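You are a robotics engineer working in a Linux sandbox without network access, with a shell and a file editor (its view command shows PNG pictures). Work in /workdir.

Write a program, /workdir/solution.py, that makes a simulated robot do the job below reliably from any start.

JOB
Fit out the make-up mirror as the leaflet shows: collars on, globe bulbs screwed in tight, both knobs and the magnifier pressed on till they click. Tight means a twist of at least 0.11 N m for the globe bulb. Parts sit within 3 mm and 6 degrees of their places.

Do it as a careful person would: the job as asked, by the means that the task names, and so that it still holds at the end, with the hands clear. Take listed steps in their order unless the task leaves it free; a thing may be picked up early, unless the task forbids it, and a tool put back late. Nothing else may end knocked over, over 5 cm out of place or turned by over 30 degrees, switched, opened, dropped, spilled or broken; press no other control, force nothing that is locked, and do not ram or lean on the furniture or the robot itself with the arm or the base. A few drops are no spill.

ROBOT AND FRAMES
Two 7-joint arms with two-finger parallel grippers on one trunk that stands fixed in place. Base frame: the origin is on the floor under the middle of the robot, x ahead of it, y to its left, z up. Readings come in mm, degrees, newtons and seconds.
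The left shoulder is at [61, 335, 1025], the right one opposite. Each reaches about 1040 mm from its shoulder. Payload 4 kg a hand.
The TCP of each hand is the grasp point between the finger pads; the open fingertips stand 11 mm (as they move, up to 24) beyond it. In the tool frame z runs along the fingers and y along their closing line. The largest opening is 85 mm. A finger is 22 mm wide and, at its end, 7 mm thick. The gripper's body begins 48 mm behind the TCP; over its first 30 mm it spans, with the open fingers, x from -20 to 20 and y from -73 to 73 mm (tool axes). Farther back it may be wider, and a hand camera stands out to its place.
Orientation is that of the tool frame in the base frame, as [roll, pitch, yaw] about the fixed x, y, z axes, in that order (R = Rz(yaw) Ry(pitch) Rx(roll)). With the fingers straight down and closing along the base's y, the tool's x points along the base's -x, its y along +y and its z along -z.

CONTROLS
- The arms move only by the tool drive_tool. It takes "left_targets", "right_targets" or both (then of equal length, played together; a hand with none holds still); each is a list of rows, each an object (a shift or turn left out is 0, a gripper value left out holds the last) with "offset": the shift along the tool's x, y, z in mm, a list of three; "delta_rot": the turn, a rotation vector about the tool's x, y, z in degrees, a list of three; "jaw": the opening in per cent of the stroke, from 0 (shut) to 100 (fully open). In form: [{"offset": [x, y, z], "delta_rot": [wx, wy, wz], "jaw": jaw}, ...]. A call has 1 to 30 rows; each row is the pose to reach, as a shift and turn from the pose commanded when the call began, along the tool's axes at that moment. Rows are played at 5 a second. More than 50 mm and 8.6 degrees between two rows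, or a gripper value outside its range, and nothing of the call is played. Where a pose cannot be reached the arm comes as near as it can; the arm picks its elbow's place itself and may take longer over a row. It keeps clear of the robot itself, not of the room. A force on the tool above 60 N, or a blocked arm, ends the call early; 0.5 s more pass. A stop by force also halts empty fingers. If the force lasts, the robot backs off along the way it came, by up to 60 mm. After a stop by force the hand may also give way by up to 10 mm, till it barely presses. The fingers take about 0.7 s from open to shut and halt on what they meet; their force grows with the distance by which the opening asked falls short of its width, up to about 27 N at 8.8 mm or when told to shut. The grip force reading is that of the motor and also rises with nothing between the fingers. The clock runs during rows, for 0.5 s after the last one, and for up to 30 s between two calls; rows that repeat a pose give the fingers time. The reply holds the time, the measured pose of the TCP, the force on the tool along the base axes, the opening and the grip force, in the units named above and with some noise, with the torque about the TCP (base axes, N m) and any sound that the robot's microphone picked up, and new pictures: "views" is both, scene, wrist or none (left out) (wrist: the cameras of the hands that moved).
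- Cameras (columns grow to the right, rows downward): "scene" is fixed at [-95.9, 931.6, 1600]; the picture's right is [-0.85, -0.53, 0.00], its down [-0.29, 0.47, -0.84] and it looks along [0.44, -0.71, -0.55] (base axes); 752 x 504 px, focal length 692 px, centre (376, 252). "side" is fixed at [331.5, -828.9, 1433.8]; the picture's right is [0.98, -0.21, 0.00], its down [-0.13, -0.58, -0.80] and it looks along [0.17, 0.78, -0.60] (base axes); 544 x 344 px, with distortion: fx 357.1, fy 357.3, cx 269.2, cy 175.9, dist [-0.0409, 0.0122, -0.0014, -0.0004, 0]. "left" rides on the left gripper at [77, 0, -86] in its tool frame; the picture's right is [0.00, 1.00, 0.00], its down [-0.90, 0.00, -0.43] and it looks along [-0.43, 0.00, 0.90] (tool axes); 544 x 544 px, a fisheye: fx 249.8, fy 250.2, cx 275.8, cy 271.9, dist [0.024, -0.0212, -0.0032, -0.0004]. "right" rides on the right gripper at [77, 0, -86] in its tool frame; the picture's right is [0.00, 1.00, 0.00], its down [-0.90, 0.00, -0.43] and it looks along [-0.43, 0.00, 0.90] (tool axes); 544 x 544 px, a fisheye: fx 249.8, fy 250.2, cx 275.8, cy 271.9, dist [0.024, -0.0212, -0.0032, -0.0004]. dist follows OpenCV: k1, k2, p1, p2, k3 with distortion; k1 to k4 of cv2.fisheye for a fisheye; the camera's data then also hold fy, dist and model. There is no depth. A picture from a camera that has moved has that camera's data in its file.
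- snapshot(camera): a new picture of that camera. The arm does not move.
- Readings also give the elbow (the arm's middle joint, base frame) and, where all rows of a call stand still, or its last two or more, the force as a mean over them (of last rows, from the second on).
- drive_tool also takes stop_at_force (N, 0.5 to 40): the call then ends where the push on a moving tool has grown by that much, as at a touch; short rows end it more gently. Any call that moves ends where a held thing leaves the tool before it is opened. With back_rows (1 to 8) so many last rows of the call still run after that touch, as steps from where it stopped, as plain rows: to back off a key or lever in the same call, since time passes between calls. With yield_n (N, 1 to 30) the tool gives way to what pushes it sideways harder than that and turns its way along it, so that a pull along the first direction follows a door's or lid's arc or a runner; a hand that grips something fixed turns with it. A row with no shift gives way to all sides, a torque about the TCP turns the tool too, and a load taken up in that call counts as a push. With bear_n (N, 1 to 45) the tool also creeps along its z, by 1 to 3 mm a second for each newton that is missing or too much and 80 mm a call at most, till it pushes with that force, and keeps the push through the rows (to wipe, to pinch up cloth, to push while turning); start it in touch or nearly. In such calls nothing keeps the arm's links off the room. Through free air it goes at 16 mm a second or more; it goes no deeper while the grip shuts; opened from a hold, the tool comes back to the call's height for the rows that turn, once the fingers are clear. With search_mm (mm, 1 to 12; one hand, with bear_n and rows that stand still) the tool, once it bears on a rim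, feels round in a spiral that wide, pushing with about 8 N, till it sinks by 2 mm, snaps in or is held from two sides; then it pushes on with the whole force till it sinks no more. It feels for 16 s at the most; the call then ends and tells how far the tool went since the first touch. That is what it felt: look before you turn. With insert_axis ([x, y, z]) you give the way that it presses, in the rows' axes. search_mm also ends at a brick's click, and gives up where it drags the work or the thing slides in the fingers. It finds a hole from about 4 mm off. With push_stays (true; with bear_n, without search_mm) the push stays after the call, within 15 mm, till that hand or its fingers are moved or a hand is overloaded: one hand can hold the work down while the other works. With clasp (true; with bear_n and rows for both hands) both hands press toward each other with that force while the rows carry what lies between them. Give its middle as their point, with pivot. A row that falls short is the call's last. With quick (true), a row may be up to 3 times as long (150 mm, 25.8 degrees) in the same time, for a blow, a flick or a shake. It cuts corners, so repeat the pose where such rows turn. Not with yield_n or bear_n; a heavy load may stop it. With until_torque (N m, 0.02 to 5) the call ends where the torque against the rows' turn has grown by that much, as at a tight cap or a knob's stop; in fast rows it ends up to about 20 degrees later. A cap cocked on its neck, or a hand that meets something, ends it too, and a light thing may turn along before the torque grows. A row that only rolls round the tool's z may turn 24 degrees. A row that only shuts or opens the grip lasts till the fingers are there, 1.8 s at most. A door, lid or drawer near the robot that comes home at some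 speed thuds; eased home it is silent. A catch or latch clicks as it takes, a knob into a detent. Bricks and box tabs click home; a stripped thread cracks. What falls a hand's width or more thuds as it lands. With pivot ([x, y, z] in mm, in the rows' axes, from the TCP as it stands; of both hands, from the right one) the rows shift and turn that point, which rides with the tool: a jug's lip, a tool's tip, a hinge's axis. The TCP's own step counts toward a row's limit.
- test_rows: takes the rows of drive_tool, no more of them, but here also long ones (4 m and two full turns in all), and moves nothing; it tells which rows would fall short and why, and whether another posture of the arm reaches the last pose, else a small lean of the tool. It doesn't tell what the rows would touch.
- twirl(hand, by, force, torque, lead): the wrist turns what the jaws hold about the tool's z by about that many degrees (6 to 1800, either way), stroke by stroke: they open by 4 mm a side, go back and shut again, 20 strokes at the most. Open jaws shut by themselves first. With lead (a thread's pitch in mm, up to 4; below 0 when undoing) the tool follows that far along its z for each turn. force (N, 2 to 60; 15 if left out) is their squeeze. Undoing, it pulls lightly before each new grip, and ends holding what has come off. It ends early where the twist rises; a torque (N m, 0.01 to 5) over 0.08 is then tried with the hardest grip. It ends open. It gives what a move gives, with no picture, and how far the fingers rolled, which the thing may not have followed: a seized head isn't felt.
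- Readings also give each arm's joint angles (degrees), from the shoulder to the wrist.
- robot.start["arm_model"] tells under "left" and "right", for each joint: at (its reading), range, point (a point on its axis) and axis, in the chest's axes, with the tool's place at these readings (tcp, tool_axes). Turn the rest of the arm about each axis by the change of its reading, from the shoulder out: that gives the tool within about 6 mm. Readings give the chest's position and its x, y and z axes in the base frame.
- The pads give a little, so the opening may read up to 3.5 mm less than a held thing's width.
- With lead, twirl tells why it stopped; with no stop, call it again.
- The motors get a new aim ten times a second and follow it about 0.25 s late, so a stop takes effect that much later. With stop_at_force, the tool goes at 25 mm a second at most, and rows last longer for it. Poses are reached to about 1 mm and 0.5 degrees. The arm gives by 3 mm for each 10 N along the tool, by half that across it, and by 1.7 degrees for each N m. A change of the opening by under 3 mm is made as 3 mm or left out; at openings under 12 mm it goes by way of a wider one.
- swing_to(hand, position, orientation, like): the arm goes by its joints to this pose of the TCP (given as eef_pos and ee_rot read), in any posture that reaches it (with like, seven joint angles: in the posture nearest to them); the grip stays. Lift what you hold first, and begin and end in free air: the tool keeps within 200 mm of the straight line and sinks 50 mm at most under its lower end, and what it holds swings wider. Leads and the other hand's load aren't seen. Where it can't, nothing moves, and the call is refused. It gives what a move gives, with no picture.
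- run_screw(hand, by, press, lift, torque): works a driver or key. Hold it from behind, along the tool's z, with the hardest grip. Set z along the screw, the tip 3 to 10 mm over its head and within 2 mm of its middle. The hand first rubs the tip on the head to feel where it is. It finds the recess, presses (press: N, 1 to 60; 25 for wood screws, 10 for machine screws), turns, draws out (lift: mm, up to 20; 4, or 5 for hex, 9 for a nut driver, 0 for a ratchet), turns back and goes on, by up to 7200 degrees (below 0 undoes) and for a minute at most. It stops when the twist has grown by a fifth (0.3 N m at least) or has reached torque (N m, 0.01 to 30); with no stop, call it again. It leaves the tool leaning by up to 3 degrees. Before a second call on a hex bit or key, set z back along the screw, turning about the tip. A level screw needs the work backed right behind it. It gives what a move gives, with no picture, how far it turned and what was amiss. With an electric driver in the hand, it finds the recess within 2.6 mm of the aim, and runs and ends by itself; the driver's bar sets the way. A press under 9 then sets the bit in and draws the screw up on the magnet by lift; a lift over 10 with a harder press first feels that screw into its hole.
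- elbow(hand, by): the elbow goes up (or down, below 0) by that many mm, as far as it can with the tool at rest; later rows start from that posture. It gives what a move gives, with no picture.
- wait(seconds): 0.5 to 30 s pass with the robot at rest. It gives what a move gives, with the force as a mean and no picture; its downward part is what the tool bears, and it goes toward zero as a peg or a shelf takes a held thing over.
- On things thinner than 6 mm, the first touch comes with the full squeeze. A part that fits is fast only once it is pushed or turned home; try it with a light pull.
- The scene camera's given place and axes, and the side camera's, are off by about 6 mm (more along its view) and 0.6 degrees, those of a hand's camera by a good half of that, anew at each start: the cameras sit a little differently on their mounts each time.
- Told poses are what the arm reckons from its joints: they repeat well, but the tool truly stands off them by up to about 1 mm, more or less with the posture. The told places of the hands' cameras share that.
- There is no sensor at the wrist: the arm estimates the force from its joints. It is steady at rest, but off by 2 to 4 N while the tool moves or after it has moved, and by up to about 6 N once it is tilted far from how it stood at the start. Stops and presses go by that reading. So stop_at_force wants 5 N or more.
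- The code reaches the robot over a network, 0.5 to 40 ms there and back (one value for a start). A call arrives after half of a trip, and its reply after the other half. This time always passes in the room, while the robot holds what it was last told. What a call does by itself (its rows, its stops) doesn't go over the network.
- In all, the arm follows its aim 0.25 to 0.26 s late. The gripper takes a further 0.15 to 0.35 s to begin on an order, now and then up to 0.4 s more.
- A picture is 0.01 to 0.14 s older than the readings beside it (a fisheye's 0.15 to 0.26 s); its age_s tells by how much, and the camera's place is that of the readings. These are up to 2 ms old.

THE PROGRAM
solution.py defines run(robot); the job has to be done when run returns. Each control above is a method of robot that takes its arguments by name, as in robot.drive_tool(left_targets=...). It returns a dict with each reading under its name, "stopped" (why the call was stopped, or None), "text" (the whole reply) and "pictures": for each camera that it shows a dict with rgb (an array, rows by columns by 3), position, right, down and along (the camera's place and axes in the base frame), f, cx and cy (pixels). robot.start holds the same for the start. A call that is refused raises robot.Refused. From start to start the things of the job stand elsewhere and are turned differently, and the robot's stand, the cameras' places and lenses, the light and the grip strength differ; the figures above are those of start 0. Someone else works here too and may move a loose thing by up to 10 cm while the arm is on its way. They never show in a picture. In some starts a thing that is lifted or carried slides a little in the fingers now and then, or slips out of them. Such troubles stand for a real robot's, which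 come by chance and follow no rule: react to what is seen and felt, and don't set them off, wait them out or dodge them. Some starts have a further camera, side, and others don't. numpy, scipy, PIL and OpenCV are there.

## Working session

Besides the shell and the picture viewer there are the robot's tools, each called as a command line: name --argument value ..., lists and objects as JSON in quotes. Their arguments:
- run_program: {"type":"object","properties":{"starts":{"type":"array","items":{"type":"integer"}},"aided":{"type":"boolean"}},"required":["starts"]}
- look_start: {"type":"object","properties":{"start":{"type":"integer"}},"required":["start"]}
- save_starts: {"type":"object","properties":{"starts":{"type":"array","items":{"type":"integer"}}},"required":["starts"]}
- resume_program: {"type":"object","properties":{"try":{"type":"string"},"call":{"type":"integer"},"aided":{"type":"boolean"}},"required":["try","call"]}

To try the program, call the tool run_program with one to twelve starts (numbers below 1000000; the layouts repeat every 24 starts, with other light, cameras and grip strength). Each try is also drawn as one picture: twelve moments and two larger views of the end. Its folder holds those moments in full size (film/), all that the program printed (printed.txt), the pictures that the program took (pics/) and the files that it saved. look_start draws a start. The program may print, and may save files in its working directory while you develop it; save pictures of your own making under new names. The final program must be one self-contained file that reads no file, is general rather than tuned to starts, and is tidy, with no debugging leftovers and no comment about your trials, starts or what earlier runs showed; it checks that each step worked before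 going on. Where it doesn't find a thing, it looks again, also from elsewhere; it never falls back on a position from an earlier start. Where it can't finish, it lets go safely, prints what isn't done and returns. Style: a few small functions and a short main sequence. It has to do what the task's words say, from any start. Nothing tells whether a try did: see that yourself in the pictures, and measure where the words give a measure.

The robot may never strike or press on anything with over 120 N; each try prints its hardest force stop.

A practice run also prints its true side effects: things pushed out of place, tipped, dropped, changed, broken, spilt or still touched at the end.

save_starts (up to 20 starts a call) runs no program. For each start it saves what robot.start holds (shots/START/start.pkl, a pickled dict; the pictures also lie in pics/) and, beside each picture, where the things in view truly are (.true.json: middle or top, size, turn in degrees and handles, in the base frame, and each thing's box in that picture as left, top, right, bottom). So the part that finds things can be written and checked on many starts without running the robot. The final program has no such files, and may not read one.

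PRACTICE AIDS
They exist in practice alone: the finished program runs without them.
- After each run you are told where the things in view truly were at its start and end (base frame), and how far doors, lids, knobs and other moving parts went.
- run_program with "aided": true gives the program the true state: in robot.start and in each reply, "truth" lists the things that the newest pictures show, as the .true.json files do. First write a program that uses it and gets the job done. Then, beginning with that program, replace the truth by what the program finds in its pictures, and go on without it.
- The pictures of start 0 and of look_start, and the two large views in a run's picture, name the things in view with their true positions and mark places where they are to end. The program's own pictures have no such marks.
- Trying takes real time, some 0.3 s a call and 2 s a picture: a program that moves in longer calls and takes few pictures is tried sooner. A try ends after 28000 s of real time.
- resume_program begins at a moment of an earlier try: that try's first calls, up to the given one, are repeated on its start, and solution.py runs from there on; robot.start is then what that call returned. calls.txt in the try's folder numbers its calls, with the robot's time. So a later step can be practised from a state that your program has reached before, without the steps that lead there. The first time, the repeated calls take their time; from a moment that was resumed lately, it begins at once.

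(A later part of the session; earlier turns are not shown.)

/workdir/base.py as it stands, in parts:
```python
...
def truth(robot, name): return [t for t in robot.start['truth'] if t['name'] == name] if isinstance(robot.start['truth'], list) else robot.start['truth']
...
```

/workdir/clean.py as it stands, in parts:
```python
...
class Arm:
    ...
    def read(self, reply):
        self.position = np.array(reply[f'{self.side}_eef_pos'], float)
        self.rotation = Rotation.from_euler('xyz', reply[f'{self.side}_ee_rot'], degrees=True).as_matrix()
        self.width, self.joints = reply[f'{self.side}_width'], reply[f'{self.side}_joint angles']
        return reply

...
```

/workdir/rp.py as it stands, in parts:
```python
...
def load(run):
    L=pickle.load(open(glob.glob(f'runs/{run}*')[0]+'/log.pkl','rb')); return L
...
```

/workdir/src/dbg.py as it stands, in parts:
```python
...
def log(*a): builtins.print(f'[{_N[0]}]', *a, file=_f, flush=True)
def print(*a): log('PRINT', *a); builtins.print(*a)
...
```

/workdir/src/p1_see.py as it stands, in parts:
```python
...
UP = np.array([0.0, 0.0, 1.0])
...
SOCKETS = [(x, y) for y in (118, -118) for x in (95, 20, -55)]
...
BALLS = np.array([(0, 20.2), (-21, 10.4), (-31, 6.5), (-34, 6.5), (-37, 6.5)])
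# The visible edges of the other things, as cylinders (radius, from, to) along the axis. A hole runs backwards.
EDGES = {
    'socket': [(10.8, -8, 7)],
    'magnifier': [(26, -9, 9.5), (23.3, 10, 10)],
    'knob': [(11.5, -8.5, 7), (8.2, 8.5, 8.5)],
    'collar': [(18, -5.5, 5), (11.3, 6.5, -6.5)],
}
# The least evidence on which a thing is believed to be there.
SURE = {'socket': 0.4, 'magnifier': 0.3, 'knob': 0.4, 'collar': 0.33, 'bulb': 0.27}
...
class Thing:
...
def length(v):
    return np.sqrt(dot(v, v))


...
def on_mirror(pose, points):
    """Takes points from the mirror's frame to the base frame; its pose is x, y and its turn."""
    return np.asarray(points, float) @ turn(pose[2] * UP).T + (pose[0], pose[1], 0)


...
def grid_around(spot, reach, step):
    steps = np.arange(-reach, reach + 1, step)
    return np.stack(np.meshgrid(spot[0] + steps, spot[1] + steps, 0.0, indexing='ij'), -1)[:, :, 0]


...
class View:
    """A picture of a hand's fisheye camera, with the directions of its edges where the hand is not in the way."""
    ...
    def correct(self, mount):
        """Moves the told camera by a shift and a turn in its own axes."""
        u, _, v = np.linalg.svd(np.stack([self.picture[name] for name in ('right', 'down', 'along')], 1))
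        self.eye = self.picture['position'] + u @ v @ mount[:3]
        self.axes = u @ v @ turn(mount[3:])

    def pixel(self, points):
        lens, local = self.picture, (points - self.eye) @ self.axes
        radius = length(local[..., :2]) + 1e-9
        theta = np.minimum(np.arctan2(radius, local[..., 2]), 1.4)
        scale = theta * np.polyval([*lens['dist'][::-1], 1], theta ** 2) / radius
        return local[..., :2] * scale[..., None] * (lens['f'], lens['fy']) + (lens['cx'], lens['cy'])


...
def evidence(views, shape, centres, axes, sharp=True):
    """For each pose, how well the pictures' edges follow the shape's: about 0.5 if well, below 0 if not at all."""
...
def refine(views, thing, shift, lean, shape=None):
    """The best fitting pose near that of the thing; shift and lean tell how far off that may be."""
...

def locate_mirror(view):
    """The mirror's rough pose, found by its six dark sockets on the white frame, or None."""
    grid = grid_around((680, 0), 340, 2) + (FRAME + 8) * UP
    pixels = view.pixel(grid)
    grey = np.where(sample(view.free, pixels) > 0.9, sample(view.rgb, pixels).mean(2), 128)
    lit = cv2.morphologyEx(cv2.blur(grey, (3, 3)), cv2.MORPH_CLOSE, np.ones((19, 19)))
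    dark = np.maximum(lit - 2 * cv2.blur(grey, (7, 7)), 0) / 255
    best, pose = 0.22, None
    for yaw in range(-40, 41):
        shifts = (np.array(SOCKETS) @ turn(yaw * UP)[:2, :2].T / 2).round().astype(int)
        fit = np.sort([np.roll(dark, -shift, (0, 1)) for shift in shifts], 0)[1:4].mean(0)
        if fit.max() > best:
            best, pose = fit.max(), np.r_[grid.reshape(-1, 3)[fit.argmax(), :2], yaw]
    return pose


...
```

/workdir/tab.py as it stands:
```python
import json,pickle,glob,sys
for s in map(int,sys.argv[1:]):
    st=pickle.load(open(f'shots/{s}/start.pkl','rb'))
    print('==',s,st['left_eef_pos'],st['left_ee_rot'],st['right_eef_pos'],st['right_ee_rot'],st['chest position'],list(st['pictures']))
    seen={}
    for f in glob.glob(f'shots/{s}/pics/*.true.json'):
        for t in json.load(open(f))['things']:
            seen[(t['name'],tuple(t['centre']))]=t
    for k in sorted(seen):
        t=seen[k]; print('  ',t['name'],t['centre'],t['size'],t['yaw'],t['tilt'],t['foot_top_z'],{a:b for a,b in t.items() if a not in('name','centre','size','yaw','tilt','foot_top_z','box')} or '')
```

View /workdir/start0/pics/000_scene.png

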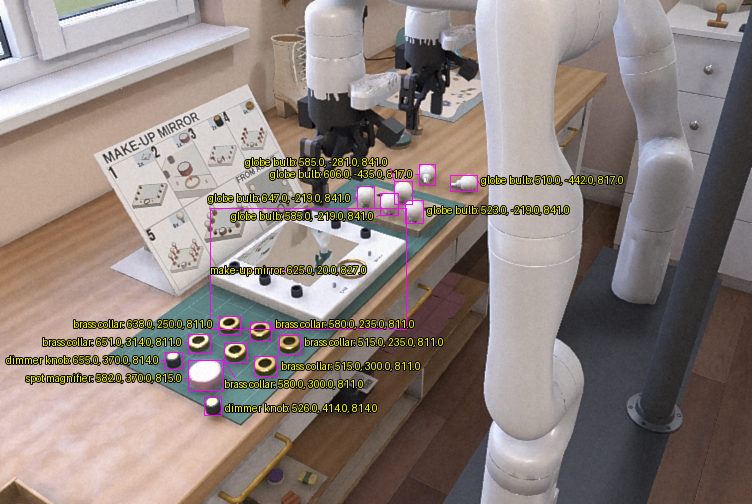

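```bash
cd /workdir && ls runs/013_start0 runs/014_start0 && cat runs/014_start0/out.txt | cut -c1-330 && grep -v '    \. ' runs/013_start0/out.txt | cut -c1-200 | head -70
```

```text
runs/013_start0:
calls.txt
film
film.png
log.pkl
out.txt
pics
printed.txt
solution.py

runs/014_start0:
calls.txt
film
film.png
log.pkl
out.txt
pics
printed.txt
solution.py
[1]    . drive l 15 {'bear_n': 28} t 108.8 [526.7, 19.6, 862.2] w 52.1 F [-11.5   7.3  28.5] Mz 0.02 q [38 38  6 90 -5 43  0]
[2]    . drive l 2  t 109.7 [526.8, 19.6, 862.2] w 52.1 F [-11.3   7.   28.3] Mz 0.04 q [38 38  6 90 -5 43  0]
[3]    . drive l 15 {'bear_n': 35} t 113.2 [526.9, 19.4, 862.2] w 52.1 F [-13.2   8.5  34.6] Mz 0.06 q [38 38  6 90 -5 43  0]
[4]    . drive l 1  t 114.7 [528.4, 19.2, 861.2] w 64.8 F [-3.2  1.3  0.6] Mz 0.08 q [38 38  6 89 -4 43  0]
[5]    . drive l 3  t 116.5 [527.3, 18.6, 853.1] w 62.0 F [-4.5  1.2 12.9] Mz 0.25 q [38 39  6 90 -5 42  0]
[6]    . drive l 3  t 118.1 [527.3, 19.7, 852.4] w 64.5 F [-1.2  0.2  3.3] Mz 0.22 q [37 38  6 90 -5 42  0]
[7]    . drive l 3  t 119.2 [526.9, 19.2, 856.0] w 64.8 F [-0.2 -0.3  0.8] Mz -0.05 q [37 38  6 90 -4 42  0]
[8]    . drive l 1  t 119.9 [526.9, 19.2, 856.1] w 64.8 F [-0.2 -0.4  0.8] Mz -0.04 q [37 38  6 90 -4 42  0]
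[9] [{'name': 'spot magnifier', 'centre': [528.0, 19.0, 845.0], 'size': [52.0, 52.0, 20.0], 'yaw': -100.0, 'tilt': 0, 'foot_top_z': [835.0, 855.0]}]
[9] real 8 cpu 1
[0] > find_mirror
[5] > calibrate_cameras
[19] > calibrate (, , ) [632.  24.   0.]
[19] < calibrate ([625.2  18.6  -0.5], [3.1 0.8 4.8 0.  0.  0.1])
[34] > calibrate (, , ) [625.2  18.6  -0.5]
[34] < calibrate ([625.1  19.4   0.2], [ 4.5  2.  -4.7 -0.3  0.1  0. ])
[34] > put_on <magnifier [527.2  19.2 843. ] tilt 0 az 0 s 0.00>
[34] > choose left <magnifier [527.2  19.2 843. ] tilt 0 az 0 s 0.00>
[34] > scan left [540.7 289.2 820. ]
[43] < scan 
      <knob [525.9 414.1 812.9] tilt 0 az 0 s 0.66> 
      <collar [515.  299.9 810.2] tilt 0 az 0 s 0.52> 
      <collar [516.4 235.  812.9] tilt 7 az 178 s 0.51> 
      <collar [580.3 300.  811.4] tilt 0 az 0 s 0.51> 
      <collar [580.7 234.3 811.1] tilt 0 az 0 s 0.49> 
      <collar [651.4 314.2 811.6] tilt 0 az 0 s 0.48> 
      <collar [638.5 250.1 811.8] tilt 0 az 0 s 0.48> 
      <magnifier [581.5 369.9 816. ] tilt 9 az -116 s 0.43>
[43] > scan left [670.7 288.9 820. ]
[52]   refine with_axis stem pic [9, 10] <bulb [586.7 364.5 831.7] tilt 163 az 77 s 0.11> moved [0. 0. 0.] 1.8 truth-seen [  -0.9 -580.1   -2.2] tilt 0
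[52] < scan 
      <knob [654.8 369.8 813.9] tilt 0 az 0 s 0.62> 
      <collar [579.7 234.5 812.5] tilt 7 az -11 s 0.57> 
      <magnifier [581.6 370.9 811.8] tilt 7 az -92 s 0.55> 
      <collar [638.9 250.2 812.9] tilt 0 az 0 s 0.52> 
      <collar [579.6 298.5 813.8] tilt 9 az 53 s 0.50> 
      <collar [650.8 314.  810.5] tilt 0 az 0 s 0.48> 
      <bulb [586.7 364.5 831.7] tilt 163 az 77 s 0.29>
[52] > scan left [581.6 370.9 811.8]
[61]   refine with_axis stem pic [11, 12] <bulb [574.8 240.8 823.1] tilt 149 az -89 s 0.20> moved [0. 0. 0.] 1.2 truth-seen [  10.3 -465.9    7.6] tilt 0
[61]   refine with_axis stem pic [11, 12] <bulb [576.8 374.4 842.4] tilt 21 az 35 s 0.13> moved [0. 0. 0.] 3.3 truth-seen [  11.8 -590.9    9.8] tilt 0
[61] < scan 
      <knob [525.7 413.4 813.9] tilt 0 az 0 s 0.63> 
      <collar [515.2 299.4 812. ] tilt 0 az 0 s 0.60> 
      <knob [655.1 370.  814. ] tilt 0 az 0 s 0.55> 
      <magnifier [582.3 369.7 814.7] tilt 0 az 0 s 0.51> 
      <collar [651.9 313.4 811.2] tilt 0 az 0 s 0.47> 
      <collar [582.2 299.1 811. ] tilt 11 az -170 s 0.45> 
      <bulb [574.8 240.8 823.1] tilt 149 az -89 s 0.30> 
      <bulb [576.8 374.4 842.4] tilt 21 az 35 s 0.29> 
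      <collar [638.9 250.2 812.9] tilt 0 az 0 s 0.52>
[61] < choose <magnifier [582.3 369.7 814.7] tilt 0 az 0 s 0.51>
[61] > pick left <magnifier [582.3 369.7 814.7] tilt 0 az 0 s 0.51> <grip tilt 10 w 52 c 0.1> ([581.3 370.1 832.3], R(lean 10 to -20 yaw -20))
[66]   refine pick  pic [13] <magnifier [582.  369.8 814.7] tilt 0 az 0 s 0.54> moved [-0.3  0.1  0. ] 0.0 truth-seen [-0.   0.2  0.3] tilt 0
[69] > insert left <magnifier [582.3 369.7 814.7] tilt 0 az 0 s 0.51> <magnifier [527.2  19.2 843. ] tilt 0 az 0 s 0.00> <grip tilt 10 w 52 c 0.1> ([526.2  19.8 860.6], R(lean 10 to -30 yaw -30))
[74]   refine insert  pic [14] <magnifier [526.9  20.  851.3] tilt 4 az 139 s 0.43> moved [-1.1  0.6 -1.3] 3.8 truth-seen [0.1 0.  0.7] tilt 0
[76] < insert (True, False)
[78] > seated left <magnifier [527.2  19.2 843. ] tilt 0 az 0 s 0.00>
[80]   refine seated  pic [15] <magnifier [526.3  20.3 843.7] tilt 2 az 138 s 0.52> moved [-0.8  1.1  0.7] 2.5 truth-seen [ 0.7 -0.3  1.3] tilt 0
[80] < seated True
[80] < put_on True
[80] > put_on <knob [525.  -42.8 842. ] tilt 0 az 0 s 0.00>
[80] > choose left <knob [525.  -42.8 842. ] tilt 0 az 0 s 0.00>
[80] > scan left [655.1 370.  814. ]
[90] < scan 
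      <knob [655.  369.6 814.8] tilt 0 az 0 s 0.61> 
      <collar [580.2 299.5 812.3] tilt 0 az 0 s 0.59> 
      <collar [639.9 247.3 809.2] tilt 12 az 136 s 0.46> 
      <collar [652.7 314.  812.6] tilt 9 az -163 s 0.45>
[90] < choose <knob [655.  369.6 814.8] tilt 0 az 0 s 0.61>
[90] > pick left <knob [655.  369.6 814.8] tilt 0 az 0 s 0.61> <grip tilt 10 w 23.0 c 0.1> ([653.2 369.6 835.8], R(lean 10 to 0 yaw 0))
[95]   refine pick  pic [18] <knob [655.2 369.6 814.8] tilt 0 az 0 s 0.68> moved [0.3 0.1 0. ] 0.0 truth-seen [-0.2  0.4 -0.8] tilt 0
[98] > insert left <knob [655.  369.6 814.8] tilt 0 az 0 s 0.61> <knob [525.  -42.8 842. ] tilt 0 az 0 s 0.00> <grip tilt 10 w 23.0 c 0.1> ([523.7 -41.7 863. ], R(lean 10 to -40 yaw -40))
[103]   refine insert  pic [19] <knob [525.7 -42.7 856.3] tilt 2 az 158 s 0.52> moved [ 0.3 -0.2  0.2] 2.5 truth-seen [ 0.3 -0.3 -0.3] tilt 0
[105] < insert (True, True)
[107] > seated left <knob [525.  -42.8 842. ] tilt 0 az 0 s 0.00>
[109]   refine seated  pic [20] <knob [525.  -42.3 841.9] tilt 2 az 157 s 0.74> moved [-0.1  0.5 -0.1] 1.8 truth-seen [0.  0.3 0.1] tilt 0
[109] < seated True
[109] < put_on True
[109] > put_on <knob [525.3  81.2 842. ] tilt 0 az 0 s 0.00>
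```

```bash
cd /workdir && ls -lt v | head -30; cat runs/013_start0/printed.txt | tail -40 | cut -c1-250
```

```text
total 18124
-rw-r--r-- 1 agent agent 1121810 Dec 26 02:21 a.png
-rw-r--r-- 1 agent agent 3117159 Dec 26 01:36 b.png
-rw-r--r-- 1 agent agent 3671937 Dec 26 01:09 sc3.png
-rw-r--r-- 1 agent agent 3733209 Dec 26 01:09 sc2.png
-rw-r--r-- 1 agent agent 3419593 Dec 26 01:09 sc1.png
-rw-r--r-- 1 agent agent 3482958 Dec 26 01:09 sc0.png
collar the left hand did not reach its pose
collar a collar is no longer where it was
collar a collar is no longer where it was
collar the left hand did not reach its pose
collar the left hand did not reach its pose
collar no loose collar was found
collar no loose collar was found
collar no loose collar was found
collar no loose collar was found
collar no loose collar was found
collar no loose collar was found
collar no loose collar was found
collar no loose collar was found
bulb the right hand did not reach its pose
bulb the right hand did not reach its pose
bulb the right hand did not reach its pose
bulb the right hand did not reach its pose
bulb a bulb is no longer where it was
bulb a bulb is no longer where it was
bulb a bulb is no longer where it was
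bulb a bulb is no longer where it was
bulb a bulb is no longer where it was
bulb a bulb is no longer where it was
bulb a bulb is no longer where it was
bulb a bulb is no longer where it was
bulb a bulb is no longer where it was
bulb a bulb is no longer where it was
bulb a bulb is no longer where it was
bulb a bulb is no longer where it was
```

```bash
cd /workdir && python rp.py 013 272 6 7 14 15 && awk -F'[][]' '$2>=66 && $2<=110' runs/013_start0/out.txt | cut -c1-330
```

```text
[66]   refine pick  pic [13] <magnifier [582.  369.8 814.7] tilt 0 az 0 s 0.54> moved [-0.3  0.1  0. ] 0.0 truth-seen [-0.   0.2  0.3] tilt 0
[67]    . drive l 3 {'stop_at_force': 12} t 96.5 [580.9, 369.8, 832.2] w 64.5 F [0.1 0.3 1.2] Mz 0.01 q [ -4  37   4  99 -12  36  37]
[68]    . drive l 2  t 97.5 [581.9, 370.7, 832.2] w 64.5 F [0.1 0.5 0.9] Mz -0.03 q [ -5  37   4  98 -12  37  36]
[69]    . drive l 1  t 99.1 [581.8, 370.6, 832.4] w 52.1 F [0.2 0.3 0.8] Mz 0.04 q [ -4  37   4  98 -12  37  36]
[69] > insert left <magnifier [582.3 369.7 814.7] tilt 0 az 0 s 0.51> <magnifier [527.2  19.2 843. ] tilt 0 az 0 s 0.00> <grip tilt 10 w 52 c 0.1> ([526.2  19.8 860.6], R(lean 10 to -30 yaw -30))
[70]    . drive l 3  t 100.2 [581.3, 370.8, 893.2] w 52.1 F [-2.6  2.   0. ] Mz 0.04 q [ -4  32   5  94 -10  46  34]
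[71]    . drive l 9  t 102.7 [525.2, 19.1, 892.9] w 52.1 F [-1.7  0.3 -0.2] Mz 0.04 q [38 35  6 88 -4 47  0]
[72]    . drive l 2  t 103.6 [527.1, 19.9, 870.1] w 52.1 F [-1.9  1.2 -0.1] Mz -0.08 q [38 37  6 89 -4 44  0]
[73]    . drive l 1  t 104.3 [527.2, 20.0, 870.0] w 52.1 F [-1.9  1.2 -0.1] Mz -0.09 q [38 37  6 89 -4 44  0]
[74]   refine insert  pic [14] <magnifier [526.9  20.  851.3] tilt 4 az 139 s 0.43> moved [-1.1  0.6 -1.3] 3.8 truth-seen [0.1 0.  0.7] tilt 0
[75]    . drive l 2  t 105.3 [527.2, 20.0, 870.0] w 52.1 F [-1.9  1.2 -0.1] Mz -0.08 q [38 37  6 89 -4 44  0]
[76]    . drive l 10 {'bear_n': 28, 'search_mm': 4} t 113.7 [526.5, 20.1, 862.3] w 52.1 F [-1.7  1.5 -0.3] Mz -0.04 q [38 38  6 89 -4 44 -1] !! the left tool went since the first touch: [-0.7, 0.7, -2.8] stopped in row 10 (left hand): it sank and bears again, or is held from two sides; the commanded pose is now the measured one
[76] < insert (True, False)
[77]    . drive l 1  t 114.8 [526.4, 20.1, 862.2] w 64.8 F [-1.9  1.3 -0.3] Mz -0.02 q [38 38  6 89 -4 44 -1]
[78]    . drive l 3  t 116.0 [526.4, 19.7, 907.0] w 64.8 F [0.5 0.7 0.7] Mz 0.08 q [38 35  6 86 -4 51 -1]
[78] > seated left <magnifier [527.2  19.2 843. ] tilt 0 az 0 s 0.00>
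[79]    . drive l 1  t 116.7 [526.5, 19.7, 906.9] w 64.8 F [0.5 0.7 0.6] Mz 0.06 q [38 35  6 86 -4 51 -1]
[80]   refine seated  pic [15] <magnifier [526.3  20.3 843.7] tilt 2 az 138 s 0.52> moved [-0.8  1.1  0.7] 2.5 truth-seen [ 0.7 -0.3  1.3] tilt 0
[80] < seated True
[80] < put_on True
[80] > put_on <knob [525.  -42.8 842. ] tilt 0 az 0 s 0.00>
[80] > choose left <knob [525.  -42.8 842. ] tilt 0 az 0 s 0.00>
[80] > scan left [655.1 370.  814. ]
[81]    . drive l 1  t 117.9 [526.5, 19.7, 906.8] w 85.2 F [0.5 0.7 0.7] Mz 0.07 q [38 35  6 86 -4 51 -1]
[82]    . drive l 2  t 118.8 [526.3, 19.6, 935.2] w 85.2 F [1.  0.4 0.9] Mz -0.04 q [38 33  6 83 -4 55 -1]
[83]    . drive l 8  t 121.1 [547.4, 304.1, 934.7] w 85.2 F [-1.3 -0.2 -0.4] Mz -0.08 q [ 16  22  16 104  -7  40   0]
[84]    . drive l 2  t 122.0 [547.5, 303.6, 935.7] w 85.2 F [-1.2 -0.1  0.1] Mz -0.05 q [ 17  21  16 105  -6  40  -1]
[85]    . drive l 1  t 122.7 [547.5, 303.7, 935.5] w 85.2 F [-1.2 -0.1  0.1] Mz -0.04 q [ 17  21  16 105  -6  40  -1]
[87]    . drive l 4  t 124.1 [539.4, 422.9, 935.0] w 85.2 F [-0.1  0.2  0.7] Mz -0.06 q [ -1  22  16 104 -14  41  21]
[88]    . drive l 2  t 125.0 [540.6, 423.3, 934.4] w 85.2 F [ 0.  -0.1 -0.1] Mz -0.09 q [ -1  22  16 105 -14  40  21]
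[89]    . drive l 1  t 125.7 [540.7, 423.3, 934.3] w 85.2 F [ 0.  -0.2 -0.1] Mz -0.09 q [ -1  22  16 105 -14  40  21]
[90] < scan 
[90] < choose <knob [655.  369.6 814.8] tilt 0 az 0 s 0.61>
[90] > pick left <knob [655.  369.6 814.8] tilt 0 az 0 s 0.61> <grip tilt 10 w 23.0 c 0.1> ([653.2 369.6 835.8], R(lean 10 to 0 yaw 0))
[91]    . drive l 1  t 128.6 [540.7, 423.3, 934.3] w 34.7 F [ 0.  -0.2 -0.1] Mz -0.09 q [ -1  22  16 105 -14  40  21]
[92]    . drive l 4  t 130.7 [652.7, 369.8, 934.4] w 34.7 F [-0.4  0.5  0.4] Mz 0.23 q [  4  37  15  77 -12  58  13]
[93]    . drive l 3  t 132.5 [653.8, 369.1, 880.9] w 34.7 F [-0.1  1.3  0.3] Mz 0.03 q [  4  40  14  81 -13  50  14]
[94]    . drive l 1  t 133.2 [653.8, 369.3, 880.8] w 34.7 F [-0.1  1.3  0.3] Mz 0.04 q [  4  40  14  81 -13  50  14]
[95]   refine pick  pic [18] <knob [655.2 369.6 814.8] tilt 0 az 0 s 0.68> moved [0.3 0.1 0. ] 0.0 truth-seen [-0.2  0.4 -0.8] tilt 0
[96]    . drive l 2 {'stop_at_force': 12} t 135.8 [653.2, 369.2, 835.7] w 34.7 F [-2.3  0.7 -0.1] Mz -0.01 q [  3  44  13  84 -14  44  14]
[97]    . drive l 2  t 136.7 [652.9, 369.3, 835.6] w 34.7 F [-2.6  0.7 -0.1] Mz -0.01 q [  3  44  12  84 -14  44  15]
[98]    . drive l 1  t 138.0 [653.1, 369.7, 835.8] w 23.9 F [-2.6  0.8  0.1] Mz -0.04 q [  3  44  12  84 -14  44  15]
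[98] > insert left <knob [655.  369.6 814.8] tilt 0 az 0 s 0.61> <knob [525.  -42.8 842. ] tilt 0 az 0 s 0.00> <grip tilt 10 w 23.0 c 0.1> ([523.7 -41.7 863. ], R(lean 10 to -40 yaw -40))
[99]    . drive l 3  t 139.2 [652.5, 369.2, 893.3] w 23.9 F [-0.4  1.1 -0.8] Mz 0.03 q [  3  39  13  80 -13  52  13]
[100]    . drive l 11  t 142.0 [523.7, -41.1, 890.7] w 23.9 F [-1.4  0.4  0.7] Mz 0.18 q [41 39  4 80 -4 50  4]
[101]    . drive l 2  t 142.9 [524.0, -41.3, 877.1] w 23.9 F [-1.1  1.7  1.9] Mz 0.19 q [41 40  4 81 -4 49  4]
[102]    . drive l 1  t 143.6 [523.9, -41.3, 877.3] w 23.9 F [-1.1  1.7  1.9] Mz 0.2 q [41 40  4 81 -4 49  4]
[103]   refine insert  pic [19] <knob [525.7 -42.7 856.3] tilt 2 az 158 s 0.52> moved [ 0.3 -0.2  0.2] 2.5 truth-seen [ 0.3 -0.3 -0.3] tilt 0
[104]    . drive l 2  t 144.6 [523.0, -41.8, 877.5] w 23.9 F [-0.9  1.6  2.1] Mz 0.06 q [41 40  4 81 -4 49  4]
[105]    . drive l 10 {'bear_n': 28, 'search_mm': 4} t 153.9 [523.6, -40.9, 858.6] w 23.9 F [-0.4  0.9  0.5] Mz -0.01 q [40 41  3 83 -4 45  5] !! the left tool went since the first touch: [0.4, 0.2, -6.3] heard: snap stopped in row 10 (left hand): it sank and bears again, or is held from two sides; the commanded pose is now the 
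[105] < insert (True, True)
[106]    . drive l 1  t 155.2 [523.6, -40.9, 858.5] w 35.3 F [-1.1  0.9  0.1] Mz 0.01 q [40 41  3 83 -4 45  5]
[107]    . drive l 3  t 156.3 [523.9, -40.9, 903.7] w 35.3 F [ 0.3  1.1 -0.4] Mz -0.04 q [40 38  3 80 -3 52  4]
[107] > seated left <knob [525.  -42.8 842. ] tilt 0 az 0 s 0.00>
[108]    . drive l 1  t 157.0 [523.8, -40.9, 903.3] w 35.3 F [ 0.3  1.1 -0.4] Mz -0.03 q [40 38  3 80 -3 52  4]
[109]   refine seated  pic [20] <knob [525.  -42.3 841.9] tilt 2 az 157 s 0.74> moved [-0.1  0.5 -0.1] 1.8 truth-seen [0.  0.3 0.1] tilt 0
[109] < seated True
[109] < put_on True
[109] > put_on <knob [525.3  81.2 842. ] tilt 0 az 0 s 0.00>
[109] > choose left <knob [525.3  81.2 842. ] tilt 0 az 0 s 0.00>
[109] > scan left [525.7 413.4 813.9]
[110]    . drive l 1  t 158.8 [523.7, -40.9, 903.2] w 85.2 F [ 0.4  1.1 -0.4] Mz -0.03 q [40 38  3 80 -3 52  4]
```

View /workdir/v/a.png

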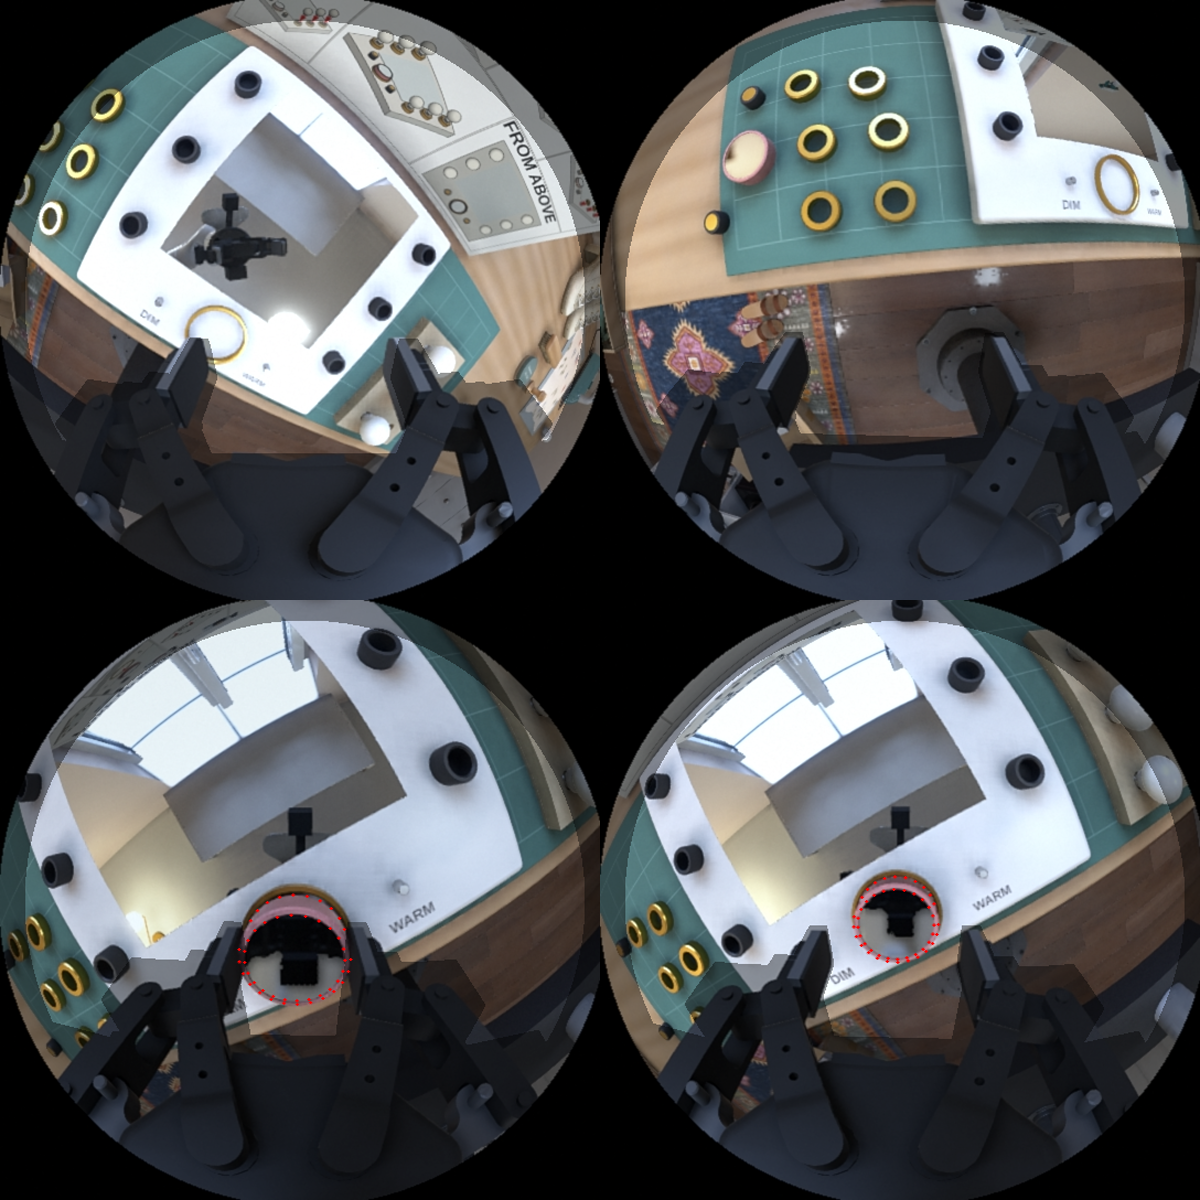

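```bash
cd /workdir && grep -n 'tighten' runs/013_start0/out.txt | head; grep 'until_torque' runs/013_start0/out.txt | cut -c1-300 | head -18; grep -o 'heard: [a-z, ]*' runs/013_start0/out.txt | sort | uniq -c; tail -1 runs/013_start0/out.txt; grep 'search_mm' runs/013_start0/out.txt | cut -c1-420 | sed -n 3,9p
```

```text
1684:[1380] > tighten <bulb [720.4 136.8 879. ] tilt 0 az 0 s 0.00>
1810:[1490] > tighten <bulb [645.4 137.  879. ] tilt 0 az 0 s 0.00>
[1391]    . drive l 14 {'until_torque': 0.45} t 1499.2 [718.6, 140.8, 898.5] w 39.1 F [-6.   3.2  2.9] Mz 0.23 q [  0  54 -28  54  14  64  40]
[1396]    . drive l 14 {'until_torque': 0.45} t 1510.4 [718.8, 140.7, 898.8] w 39.1 F [-3.6  2.8  3.4] Mz 0.0 q [  0  54 -28  55  13  64  41]
[1401]    . drive l 14 {'until_torque': 0.45} t 1522.2 [718.5, 140.6, 897.7] w 39.7 F [-3.7  3.8  3. ] Mz 0.26 q [  0  54 -26  55  12  63  41]
[1406]    . drive l 14 {'until_torque': 0.45} t 1532.4 [718.8, 140.4, 897.4] w 39.1 F [-3.5  0.2  3.1] Mz 0.37 q [  1  54 -25  54  11  64  41]
[1411]    . drive l 14 {'until_torque': 0.45} t 1542.7 [718.8, 140.1, 896.8] w 39.1 F [-0.7  0.4  2.5] Mz 0.23 q [  1  54 -26  55  11  63  41]
[1416]    . drive l 14 {'until_torque': 0.45} t 1553.6 [718.7, 140.8, 895.5] w 39.7 F [-7.6  3.9  3.8] Mz -0.04 q [  1  54 -25  55  10  63  42]
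[1421]    . drive l 14 {'until_torque': 0.45} t 1564.3 [718.5, 140.7, 894.6] w 39.1 F [-6.9  0.7  1.1] Mz 0.38 q [  2  54 -24  55  10  64  42]
[1426]    . drive l 14 {'until_torque': 0.45} t 1574.5 [718.8, 139.8, 894.3] w 39.1 F [-0.7 -1.5  1.5] Mz 0.26 q [  2  54 -24  55   9  63  42]
[1431]    . drive l 14 {'until_torque': 0.45} t 1584.8 [718.8, 140.0, 894.0] w 39.7 F [-7.4  0.1  2.9] Mz 0.4 q [  1  54 -24  54  10  64  42]
[1436]    . drive l 14 {'until_torque': 0.45} t 1596.3 [719.1, 140.0, 893.2] w 39.1 F [-3.4 -0.6  4.4] Mz 0.17 q [  2  54 -24  54   9  63  42]
[1441]    . drive l 14 {'until_torque': 0.45} t 1606.1 [718.9, 139.8, 892.6] w 39.1 F [-3.6  0.7  4.5] Mz 0.16 q [  1  54 -24  55  10  63  42]
[1446]    . drive l 14 {'until_torque': 0.45} t 1615.1 [717.4, 137.8, 892.7] w 38.8 F [-1.6 -0.3  0.6] Mz -0.05 q [13 48 -7 63  7 54 -4] !! stopped in row 7 (left hand): the torque grew by the amount asked; the commanded pose is now the measured one
[1451]    . drive l 14 {'until_torque': 0.45} t 1621.4 [717.6, 136.1, 892.6] w 39.1 F [-2.2 -1.2 -0.2] Mz -0.03 q [ 23  50   5  60   5  58 -37] !! stopped in row 3 (left hand): the torque grew by the amount asked; the commanded pose is now the measured one
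[1456]    . drive l 14 {'until_torque': 0.45} t 1626.5 [717.4, 136.0, 892.7] w 38.8 F [-1.5  0.6  0.9] Mz -0.15 q [ 22  50   5  60   5  58 -35] !! stopped in row 3 (left hand): the torque grew by the amount asked; the commanded pose is now the measured one
[1501]    . drive l 14 {'until_torque': 0.45} t 1689.7 [645.0, 138.0, 899.2] w 39.7 F [-4.4  1.1  1.6] Mz -0.04 q [  6  48 -22  64  14  67  34]
[1506]    . drive l 14 {'until_torque': 0.45} t 1700.8 [645.3, 137.7, 898.0] w 38.8 F [ 0.4 -1.4  2. ] Mz -0.14 q [  7  48 -21  64  13  66  35]
[1511]    . drive l 14 {'until_torque': 0.45} t 1710.6 [645.0, 137.9, 897.3] w 39.1 F [-4.1 -0.3 -0.1] Mz 0.13 q [  6  48 -22  65  14  66  34]
[1516]    . drive l 14 {'until_torque': 0.45} t 1720.9 [644.9, 138.0, 897.0] w 39.7 F [-3.   1.2  3.9] Mz 0.05 q [  7  48 -21  64  13  66  35]
      2 heard: snap stopped in row 
[2236] real 1354 cpu 294
[133]    . drive l 10 {'bear_n': 28, 'search_mm': 4} t 186.8 [523.7, 82.8, 858.6] w 23.6 F [-1.8  1.3  3. ] Mz -0.1 q [ 32  34   9  97 -12  39  22] !! the left tool went since the first touch: [0.3, 0.0, -5.9] heard: snap stopped in row 10 (left hand): it sank and bears again, or is held from two sides; the commanded pose is now the measured one
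[161]    . drive l 10 {'bear_n': 10, 'search_mm': 4} t 233.0 [717.5, 137.6, 860.5] w 34.7 F [0.1 1.8 7.7] Mz 0.0 q [ 23  50  15  68 -16  49  12] !! the left tool went since the first touch: [-0.3, -1.1, -2.3]
[188]    . drive l 10 {'bear_n': 10, 'search_mm': 4} t 270.1 [719.9, 137.6, 872.0] w 34.7 F [-2.8  0.8  1.9] Mz -0.02 q [ 22  53  15  56 -15  62  13] !! the left tool went since the first touch: [0.6, -0.3, -0.5] stopped in row 10 (left hand): it sank and bears again, or is held from two sides; the commanded pose is now the measured one
[218]    . drive l 10 {'bear_n': 10, 'search_mm': 4} t 308.8 [642.7, 137.9, 859.8] w 34.7 F [-2.  -0.3  1.3] Mz 0.2 q [ 28  44  18  80 -17  48  15] !! the left tool went since the first touch: [-1.3, 0.1, -0.6] stopped in row 10 (left hand): it sank and bears again, or is held from two sides; the commanded pose is now the measured one
[247]    . drive l 10 {'bear_n': 10, 'search_mm': 4} t 340.9 [568.6, 138.2, 858.7] w 36.0 F [-1.3  0.5  1.4] Mz 0.22 q [ 33  37  20  94 -19  42  15] !! the left tool went since the first touch: [-2.3, 1.2, -15.3] stopped in row 10 (left hand): it sank and bears again, or is held from two sides; the commanded pose is now the measured one
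[303]    . drive l 10 {'bear_n': 10, 'search_mm': 4} t 413.8 [715.1, -96.0, 858.4] w 36.0 F [-2.4 -2.4 10.1] Mz 0.36 q [ 40  55  14  63 -17  33   8] !! the left tool went since the first touch: [-0.9, 1.0, -0.5]
[331]    . drive l 10 {'bear_n': 10, 'search_mm': 4} t 462.4 [716.0, -96.8, 871.2] w 35.6 F [ 2.4  7.  11.1] Mz -0.11 q [ 41  55  19  62 -24  36  15] !! the left tool went since the first touch: [0.1, -0.1, -2.2]
```

```bash
cd /workdir && python tab.py $(seq 0 23) | grep -E '==|make-up' | awk '/==/{printf "%s ", $2} /make-up/{print $3,$4,$5}' | tr '\n' ';'; python tab.py 8 | cut -c1-120
```

```text
0 [625.0, 20.0, 827.0];1 [725.0, -80.0, 827.0];2 [673.0, -74.0, 827.0];3 [725.0, -80.0, 827.0];4 [725.0, 20.0, 827.0];5 [675.0, -30.0, 827.0];6 [625.0, -30.0, 827.0];7 [725.0, 20.0, 827.0];8 [625.0, -30.0, 827.0];9 [625.0, 70.0, 827.0];10 [675.0, -80.0, 827.0];11 [675.0, -80.0, 827.0];12 [625.0, -80.0, 827.0];13 [725.0, 20.0, 827.0];14 [725.0, -80.0, 827.0];15 [675.0, -80.0, 827.0];16 [625.0, 20.0, 827.0];17 [625.0, 20.0, 827.0];18 [675.0, -30.0, 827.0];19 [725.0, -80.0, 827.0];20 [725.0, -30.0, 827.0];21 [725.0, -80.0, 827.0];22 [675.0, 70.0, 827.0];23 [675.0, -130.0, 827.0];== 8 [417.6, 191.7, 1098.8] [-179.9, -0.1, 180.0] [423.7, -179.2, 1145.7] [-179.9, 0.0, 179.9] [-0.2, 0.0, 1024.6] ['sce
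   brass collar [515.0, 250.0, 811.0] [36.0, 36.0, 13.0] -90.0 0 [805.0, 818.0] 
   brass collar [554.0, 194.0, 811.0] [36.0, 36.0, 13.0] 179.0 0 [805.0, 818.0] 
   brass collar [580.0, 250.0, 811.0] [36.0, 36.0, 13.0] -90.0 0 [805.0, 818.0] 
   brass collar [614.0, 181.0, 811.0] [36.0, 36.0, 13.0] 156.0 0 [805.0, 818.0] 
   brass collar [657.0, 303.0, 811.0] [36.0, 36.0, 13.0] 30.0 0 [805.0, 818.0] 
   brass collar [671.0, 198.0, 811.0] [36.0, 36.0, 13.0] 5.0 0 [805.0, 818.0] 
   dimmer knob [507.0, 305.0, 814.0] [24.0, 23.0, 17.0] -9.0 0 [805.0, 822.0] 
   dimmer knob [691.0, 360.0, 814.0] [24.0, 23.0, 17.0] 54.0 0 [805.0, 822.0] 
   globe bulb [495.0, -388.0, 825.0] [40.0, 40.0, 64.0] -58.0 96 [798.0, 853.0] 
   globe bulb [500.0, -202.0, 821.0] [40.0, 40.0, 64.0] 94.0 78 [787.0, 856.0] 
   globe bulb [564.0, -391.0, 822.0] [40.0, 40.0, 64.0] -135.0 77 [789.0, 855.0] 
   globe bulb [585.0, -269.0, 841.0] [40.0, 40.0, 64.0] -90.0 0 [809.0, 872.0] 
   globe bulb [647.0, -269.0, 841.0] [40.0, 40.0, 64.0] -90.0 0 [809.0, 872.0] 
   globe bulb [715.0, -316.0, 822.0] [40.0, 40.0, 64.0] 25.0 77 [790.0, 854.0] 
   make-up mirror [625.0, -30.0, 827.0] [300.0, 270.0, 44.0] -90.0 0 [805.0, 849.0] 
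   spot magnifier [573.0, 332.0, 815.0] [52.0, 52.0, 20.0] 155.0 0 [805.0, 825.0] 
```

```bash
cd /workdir && cat t4.py | head -60; echo ......; cat t3.py | head -50; echo ....; cat t1.py | head -30
```

```text
from t3 import *
ims=[]
for r in sorted(glob.glob('runs/01[01]_*')):
    L=pickle.load(open(r+'/log.pkl','rb'))
    V=lambda l: View(l,cal[r,l['side']][3:],l['p'],l['R'],l['width'])
    C=[l for l in L if l['tag']=='close' and l['side']=='right']
    for a,b in zip(C[::2],C[1::2]):
        t=a['thing']
        if not 76<t['tilt']<80: continue
        vs=[V(a),V(b)]; spot=np.array(t['centre'])
        F=find(vs,'bulb',cal[r,a['side']],spot,30); f=max(F,key=lambda f:f.score); g=find_axis(vs,f)
        ax=unit(g.axis*[1,1,0])*np.sin(np.radians(t['tilt']))+UP*np.cos(np.radians(t['tilt']))
        for v in vs:
            ray=unit(f.centre-v.eye)
            if abs(angle(ray,ax)-90)>14: continue
            s=unit(np.cross(ax,ray)); H,S=np.meshgrid(np.arange(-50,25,.1),np.arange(-25,25,.1))
            P=f.centre+H[...,None]*ax+S[...,None]*s
            ims.append(v.read(v.rgb,v.pixel(P))); print(r,round(angle(ray,ax)))
out=[np.mean(ims,0)]+ims[:5]
out=[np.ascontiguousarray(o.astype(np.uint8)) for o in out]
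for o in out:
    for x in range(0,750,50):
        for y in range(0,500,50): cv2.circle(o,(x,y),2,(255,0,0) if x!=500 and y!=250 else (0,0,255),-1)
Image.fromarray(np.vstack([np.hstack(out[i:i+2]) for i in (0,2)])).save('v/a.png')
......
import sys,glob,pickle,time
exec(open('src/p1_see.py').read()+open('src/p2_find.py').read())
from PIL import Image
np.set_printoptions(precision=1,suppress=True,linewidth=200)
cal=pickle.load(open('cal.pkl','rb'))
def tile(v,things,h=55,S=220):
    u=v.pixel(things[0][1].centre).round().astype(int); k=S/(2*h)
    im=cv2.resize(np.ascontiguousarray(np.pad(v.rgb,((h,h),(h,h),(0,0)))[u[1]:u[1]+2*h,u[0]:u[0]+2*h]).astype(np.uint8),(S,S),interpolation=cv2.INTER_CUBIC)
    for sh,t in things:
        P,_,w=outline(sh,t.centre[None],t.axis[None],v.eye)
        for q in ((v.pixel(P[0][w[0]>0])-u+h+.5)*k-.5): cv2.circle(im,tuple((q*16).round().astype(int)),16,(255,0,0),-1,cv2.LINE_AA,4)
    return im
if __name__=='__main__':
  tiles=[]
  for r in sorted(glob.glob('runs/01[01]_*')):
    L=pickle.load(open(r+'/log.pkl','rb'))
    V=lambda l: View(l,cal[r,l['side']][3:],l['p'],l['R'],l['width'])
    C=[l for l in L if l['tag']=='close' and l['side']=='right']
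    for a,b in zip(C[::2],C[1::2]):
        vs=[V(a),V(b)]; t=a['thing']; spot=np.array(t['centre'])
        F=find(vs,'bulb',cal[r,a['side']],spot,30); f=max(F,key=lambda f:f.score); g=find_axis(vs,f)
        e=f.centre-12*g.axis-spot; bad=abs(angle(g.axis,UP)-t['tilt'])>8 or f.score<.35
        print(r,t['tilt'],round(angle(g.axis,UP)-t['tilt'],1),round(f.score,2),round(g.score,2),e,f.centre,'BAD'*int(bad))
        if bad or len(tiles)<4: tiles+=[tile(v,[('bulb',f),('stem',g)]) for v in vs]
  tiles+=[tiles[0]*0]*(-len(tiles)%6)
  Image.fromarray(np.vstack([np.hstack(tiles[i:i+6]) for i in range(0,len(tiles),6)])).save('v/a.png')
....
import sys,glob,pickle,time
sys.path.insert(0,'src')
from p1_see import *
np.set_printoptions(precision=2,suppress=True,linewidth=200)
out={}
for r in sorted(glob.glob('runs/01[01]_*')):
    L=pickle.load(open(r+'/log.pkl','rb')); T=pickle.load(open(r+'/truth.pkl','rb'))
    V=lambda l,m=np.zeros(6): View(l,m,l['p'],l['R'],l['width'])
    m=np.array([t for t in T if 'mirror' in t['name']][0]['centre'])[:2]
    t0=time.time(); s,pose=locate_mirror(V(L[0])); t1=time.time()
    print(r,round(s,2),pose-np.r_[m,0],round(t1-t0,1))
    for side in ('left','right'):
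        x,e,sc=calibrate([V(l) for l in L if l['tag']=='cal' and l['side']==side],pose)
        print('   ',x-np.r_[m,np.zeros(7)],round(e,2),sum(np.array(sc)>.4),np.median(sc),round(time.time()-t1,1))
        out[r,side]=x
pickle.dump(out,open('cal.pkl','wb'))
```

```bash
cd /workdir && cp -r src src_v1 && python - <<'E'
s=open('src/p1_see.py').read()
s=s.replace("""    'magnifier': [(26, -9, 9.5), (23.3, 10, 10)],
    'knob': [(11.5, -8.5, 7), (8.2, 8.5, 8.5)],
    'collar': [(18, -5.5, 5), (11.3, 6.5, -6.5)],
""","""    'magnifier': [(22.8, 10, 10), (26.2, -8, 9.5)],
    'knob': [(8.25, 8.7, 8.7), (11.5, -8.5, 7)],
    'collar': [(11, 6.5, 6.5), (17.2, 3.8, 6.2), (17.9, -6.5, 5)],
""").replace(" A hole runs backwards.","")
i=s.index('def locate_mirror')
s=s[:i]+'''def locate_mirror(view, marks):
    """The mirror's rough pose, at which the picture shows the most of its marks (kind and spot on the mirror)."""
    grid = grid_around((680, 0), 330, 3)
    maps = {(kind, z): np.array([evidence([view], kind, row + z * UP, UP + 0 * row, sharp=False) for row in grid])
            for kind, z in {(kind, spot[2]) for kind, spot in marks}}
    maps = {key: cv2.dilate(scores, None) for key, scores in maps.items()}
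    best, pose = -np.inf, None
    for yaw in range(-40, 41):
        shifts = [(on_mirror((0, 0, yaw), spot)[:2] / 3).round().astype(int) for _, spot in marks]
        fit = np.mean([np.roll(maps[kind, spot[2]], -shift, (0, 1)) for (kind, spot), shift in zip(marks, shifts)], 0)
        if fit.max() > best:
            best, pose = fit.max(), np.r_[grid.reshape(-1, 3)[fit.argmax(), :2], yaw]
    return pose, best


def register(views, marks, pose, mount, leeway):
    """The mirror's pose and the error of the camera's mount as the marks show them, and how many marks agree.

    The leeway tells how far the shift and turn of the mirror, and those of the mount, may be off.
    """
    def errors(x):
        for view in views:
            view.correct(x[3:])
        misses = [view.pixel(on_mirror(x, spot)) - pixel for view, spot, pixel in seen]
        return np.r_[np.ravel(misses), (x - start) / np.repeat(leeway, (2, 1, 3, 3))]

    best = start = np.r_[pose, mount]
    for shift in np.arange(leeway[0], 1, -3):
        fits = [(view, spot, refine([view], Thing(kind, on_mirror(best, spot), UP), (shift, shift, 0), 0))
                for view in views for kind, spot in marks]
        seen = [(view, spot, view.pixel(fit.centre)) for view, spot, fit in fits if fit.score > SURE[fit.kind]]
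        best = least_squares(errors, best, loss='cauchy', f_scale=shift / 2).x
    return best[:3], best[3:], sum(length(errors(best)[:-9].reshape(-1, 2)) < 1.5)
'''
open('src/p1_see.py','w').write(s)
E
cat > t8.py <<'E'
import sys,glob,pickle,time
exec(open('src/p1_see.py').read()+open('src/p2_find.py').read())
np.set_printoptions(precision=2,suppress=True,linewidth=200)
marks=[('socket',(x,y,841)) for x,y in SOCKETS]
for r in sorted(glob.glob('runs/01[01]_*')):
    L=pickle.load(open(r+'/log.pkl','rb')); T=pickle.load(open(r+'/truth.pkl','rb'))
    V=lambda l,m=np.zeros(6): View(l,m,l['p'],l['R'],l['width'])
    m=np.array([t for t in T if 'mirror' in t['name']][0]['centre'])[:2]
    t0=time.time(); pose,s=locate_mirror(V(L[0]),marks); t1=time.time()
    print(r,round(s,2),pose-np.r_[m,0],round(t1-t0,1),end=' ')
    for side in ('left','right'):
        x,e,n=register([V(l) for l in L if l['tag']=='cal' and l['side']==side],marks,pose,np.zeros(6),(8,8,12,1))
        print(x-np.r_[m,0],n,round(time.time()-t1,1),end=' ')
    print()
E
python t8.py
```

```text
runs/010_start1 0.23 [-3.  2. -1.] 0.3 [ 0.69 -0.93 -0.26] 17 1.1 [ 0.13 -0.04  0.1 ] 17 2.1 
runs/010_start23 0.23 [-1. -2. -1.] 0.3 [ 0.75  0.68 -0.06] 17 1.0 [-0.29 -0.86 -0.33] 17 2.1 
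runs/011_start10 0.22 [-1. -1.  0.] 0.3 [-0.26  0.27  0.02] 17 1.1 [-0.51 -0.45 -0.01] 17 2.1 
runs/011_start11 0.25 [ 2. -4. -1.] 0.3 [-0.41 -0.15 -0.07] 17 1.1 [-0.21 -0.46  0.16] 17 2.1 
runs/011_start14 0.2 [-3. -1. -1.] 0.3 [-0.22 -0.43 -0.03] 17 1.1 [ 0.58 -1.08 -0.17] 17 2.2 
runs/011_start18 0.31 [ 2. -3. -1.] 0.3 [ 1.34  0.19 -0.13] 17 1.1 [ 0.17 -0.26  0.33] 18 2.2 
runs/011_start2 0.26 [ 4. -1.  0.] 0.3 [ 0.03 -0.77  0.09] 17 1.0 [-1.39 -0.37  0.09] 17 2.1 
runs/011_start20 0.25 [ 6.  0. -1.] 0.3 [-0.04 -0.13 -0.34] 17 1.0 [-0.32 -0.23 -0.14] 17 2.0 
runs/011_start3 0.25 [-6. -1. -1.] 0.3 [-0.55 -0.21 -0.16] 17 1.0 [ 0.09 -1.32 -0.09] 17 2.1 
runs/011_start4 0.21 [6. 4. 1.] 0.3 [ 0.03 -0.53  0.13] 17 1.0 [-0.66 -0.38  0.28] 17 2.1 
runs/011_start5 0.27 [ 8. -3. -1.] 0.3 [ 0.26 -0.52  0.33] 17 1.0 [ 0.86 -1.06 -0.04] 17 2.0 
runs/011_start7 0.2 [ 0. -2. -1.] 0.3 [ 0.08 -0.94 -0.08] 16 1.0 [ 0.57 -0.59  0.15] 17 2.0 
runs/011_start8 0.28 [-5. -3.  0.] 0.3 [-0.35 -0.04  0.12] 17 1.0 [ 0.31 -1.87  0.3 ] 17 2.0 
runs/011_start9 0.24 [ 4. -4. -2.] 0.3 [ 0.52 -1.37 -0.08] 17 1.1 [-0.03 -0.27  0.16] 17 2.1 
```

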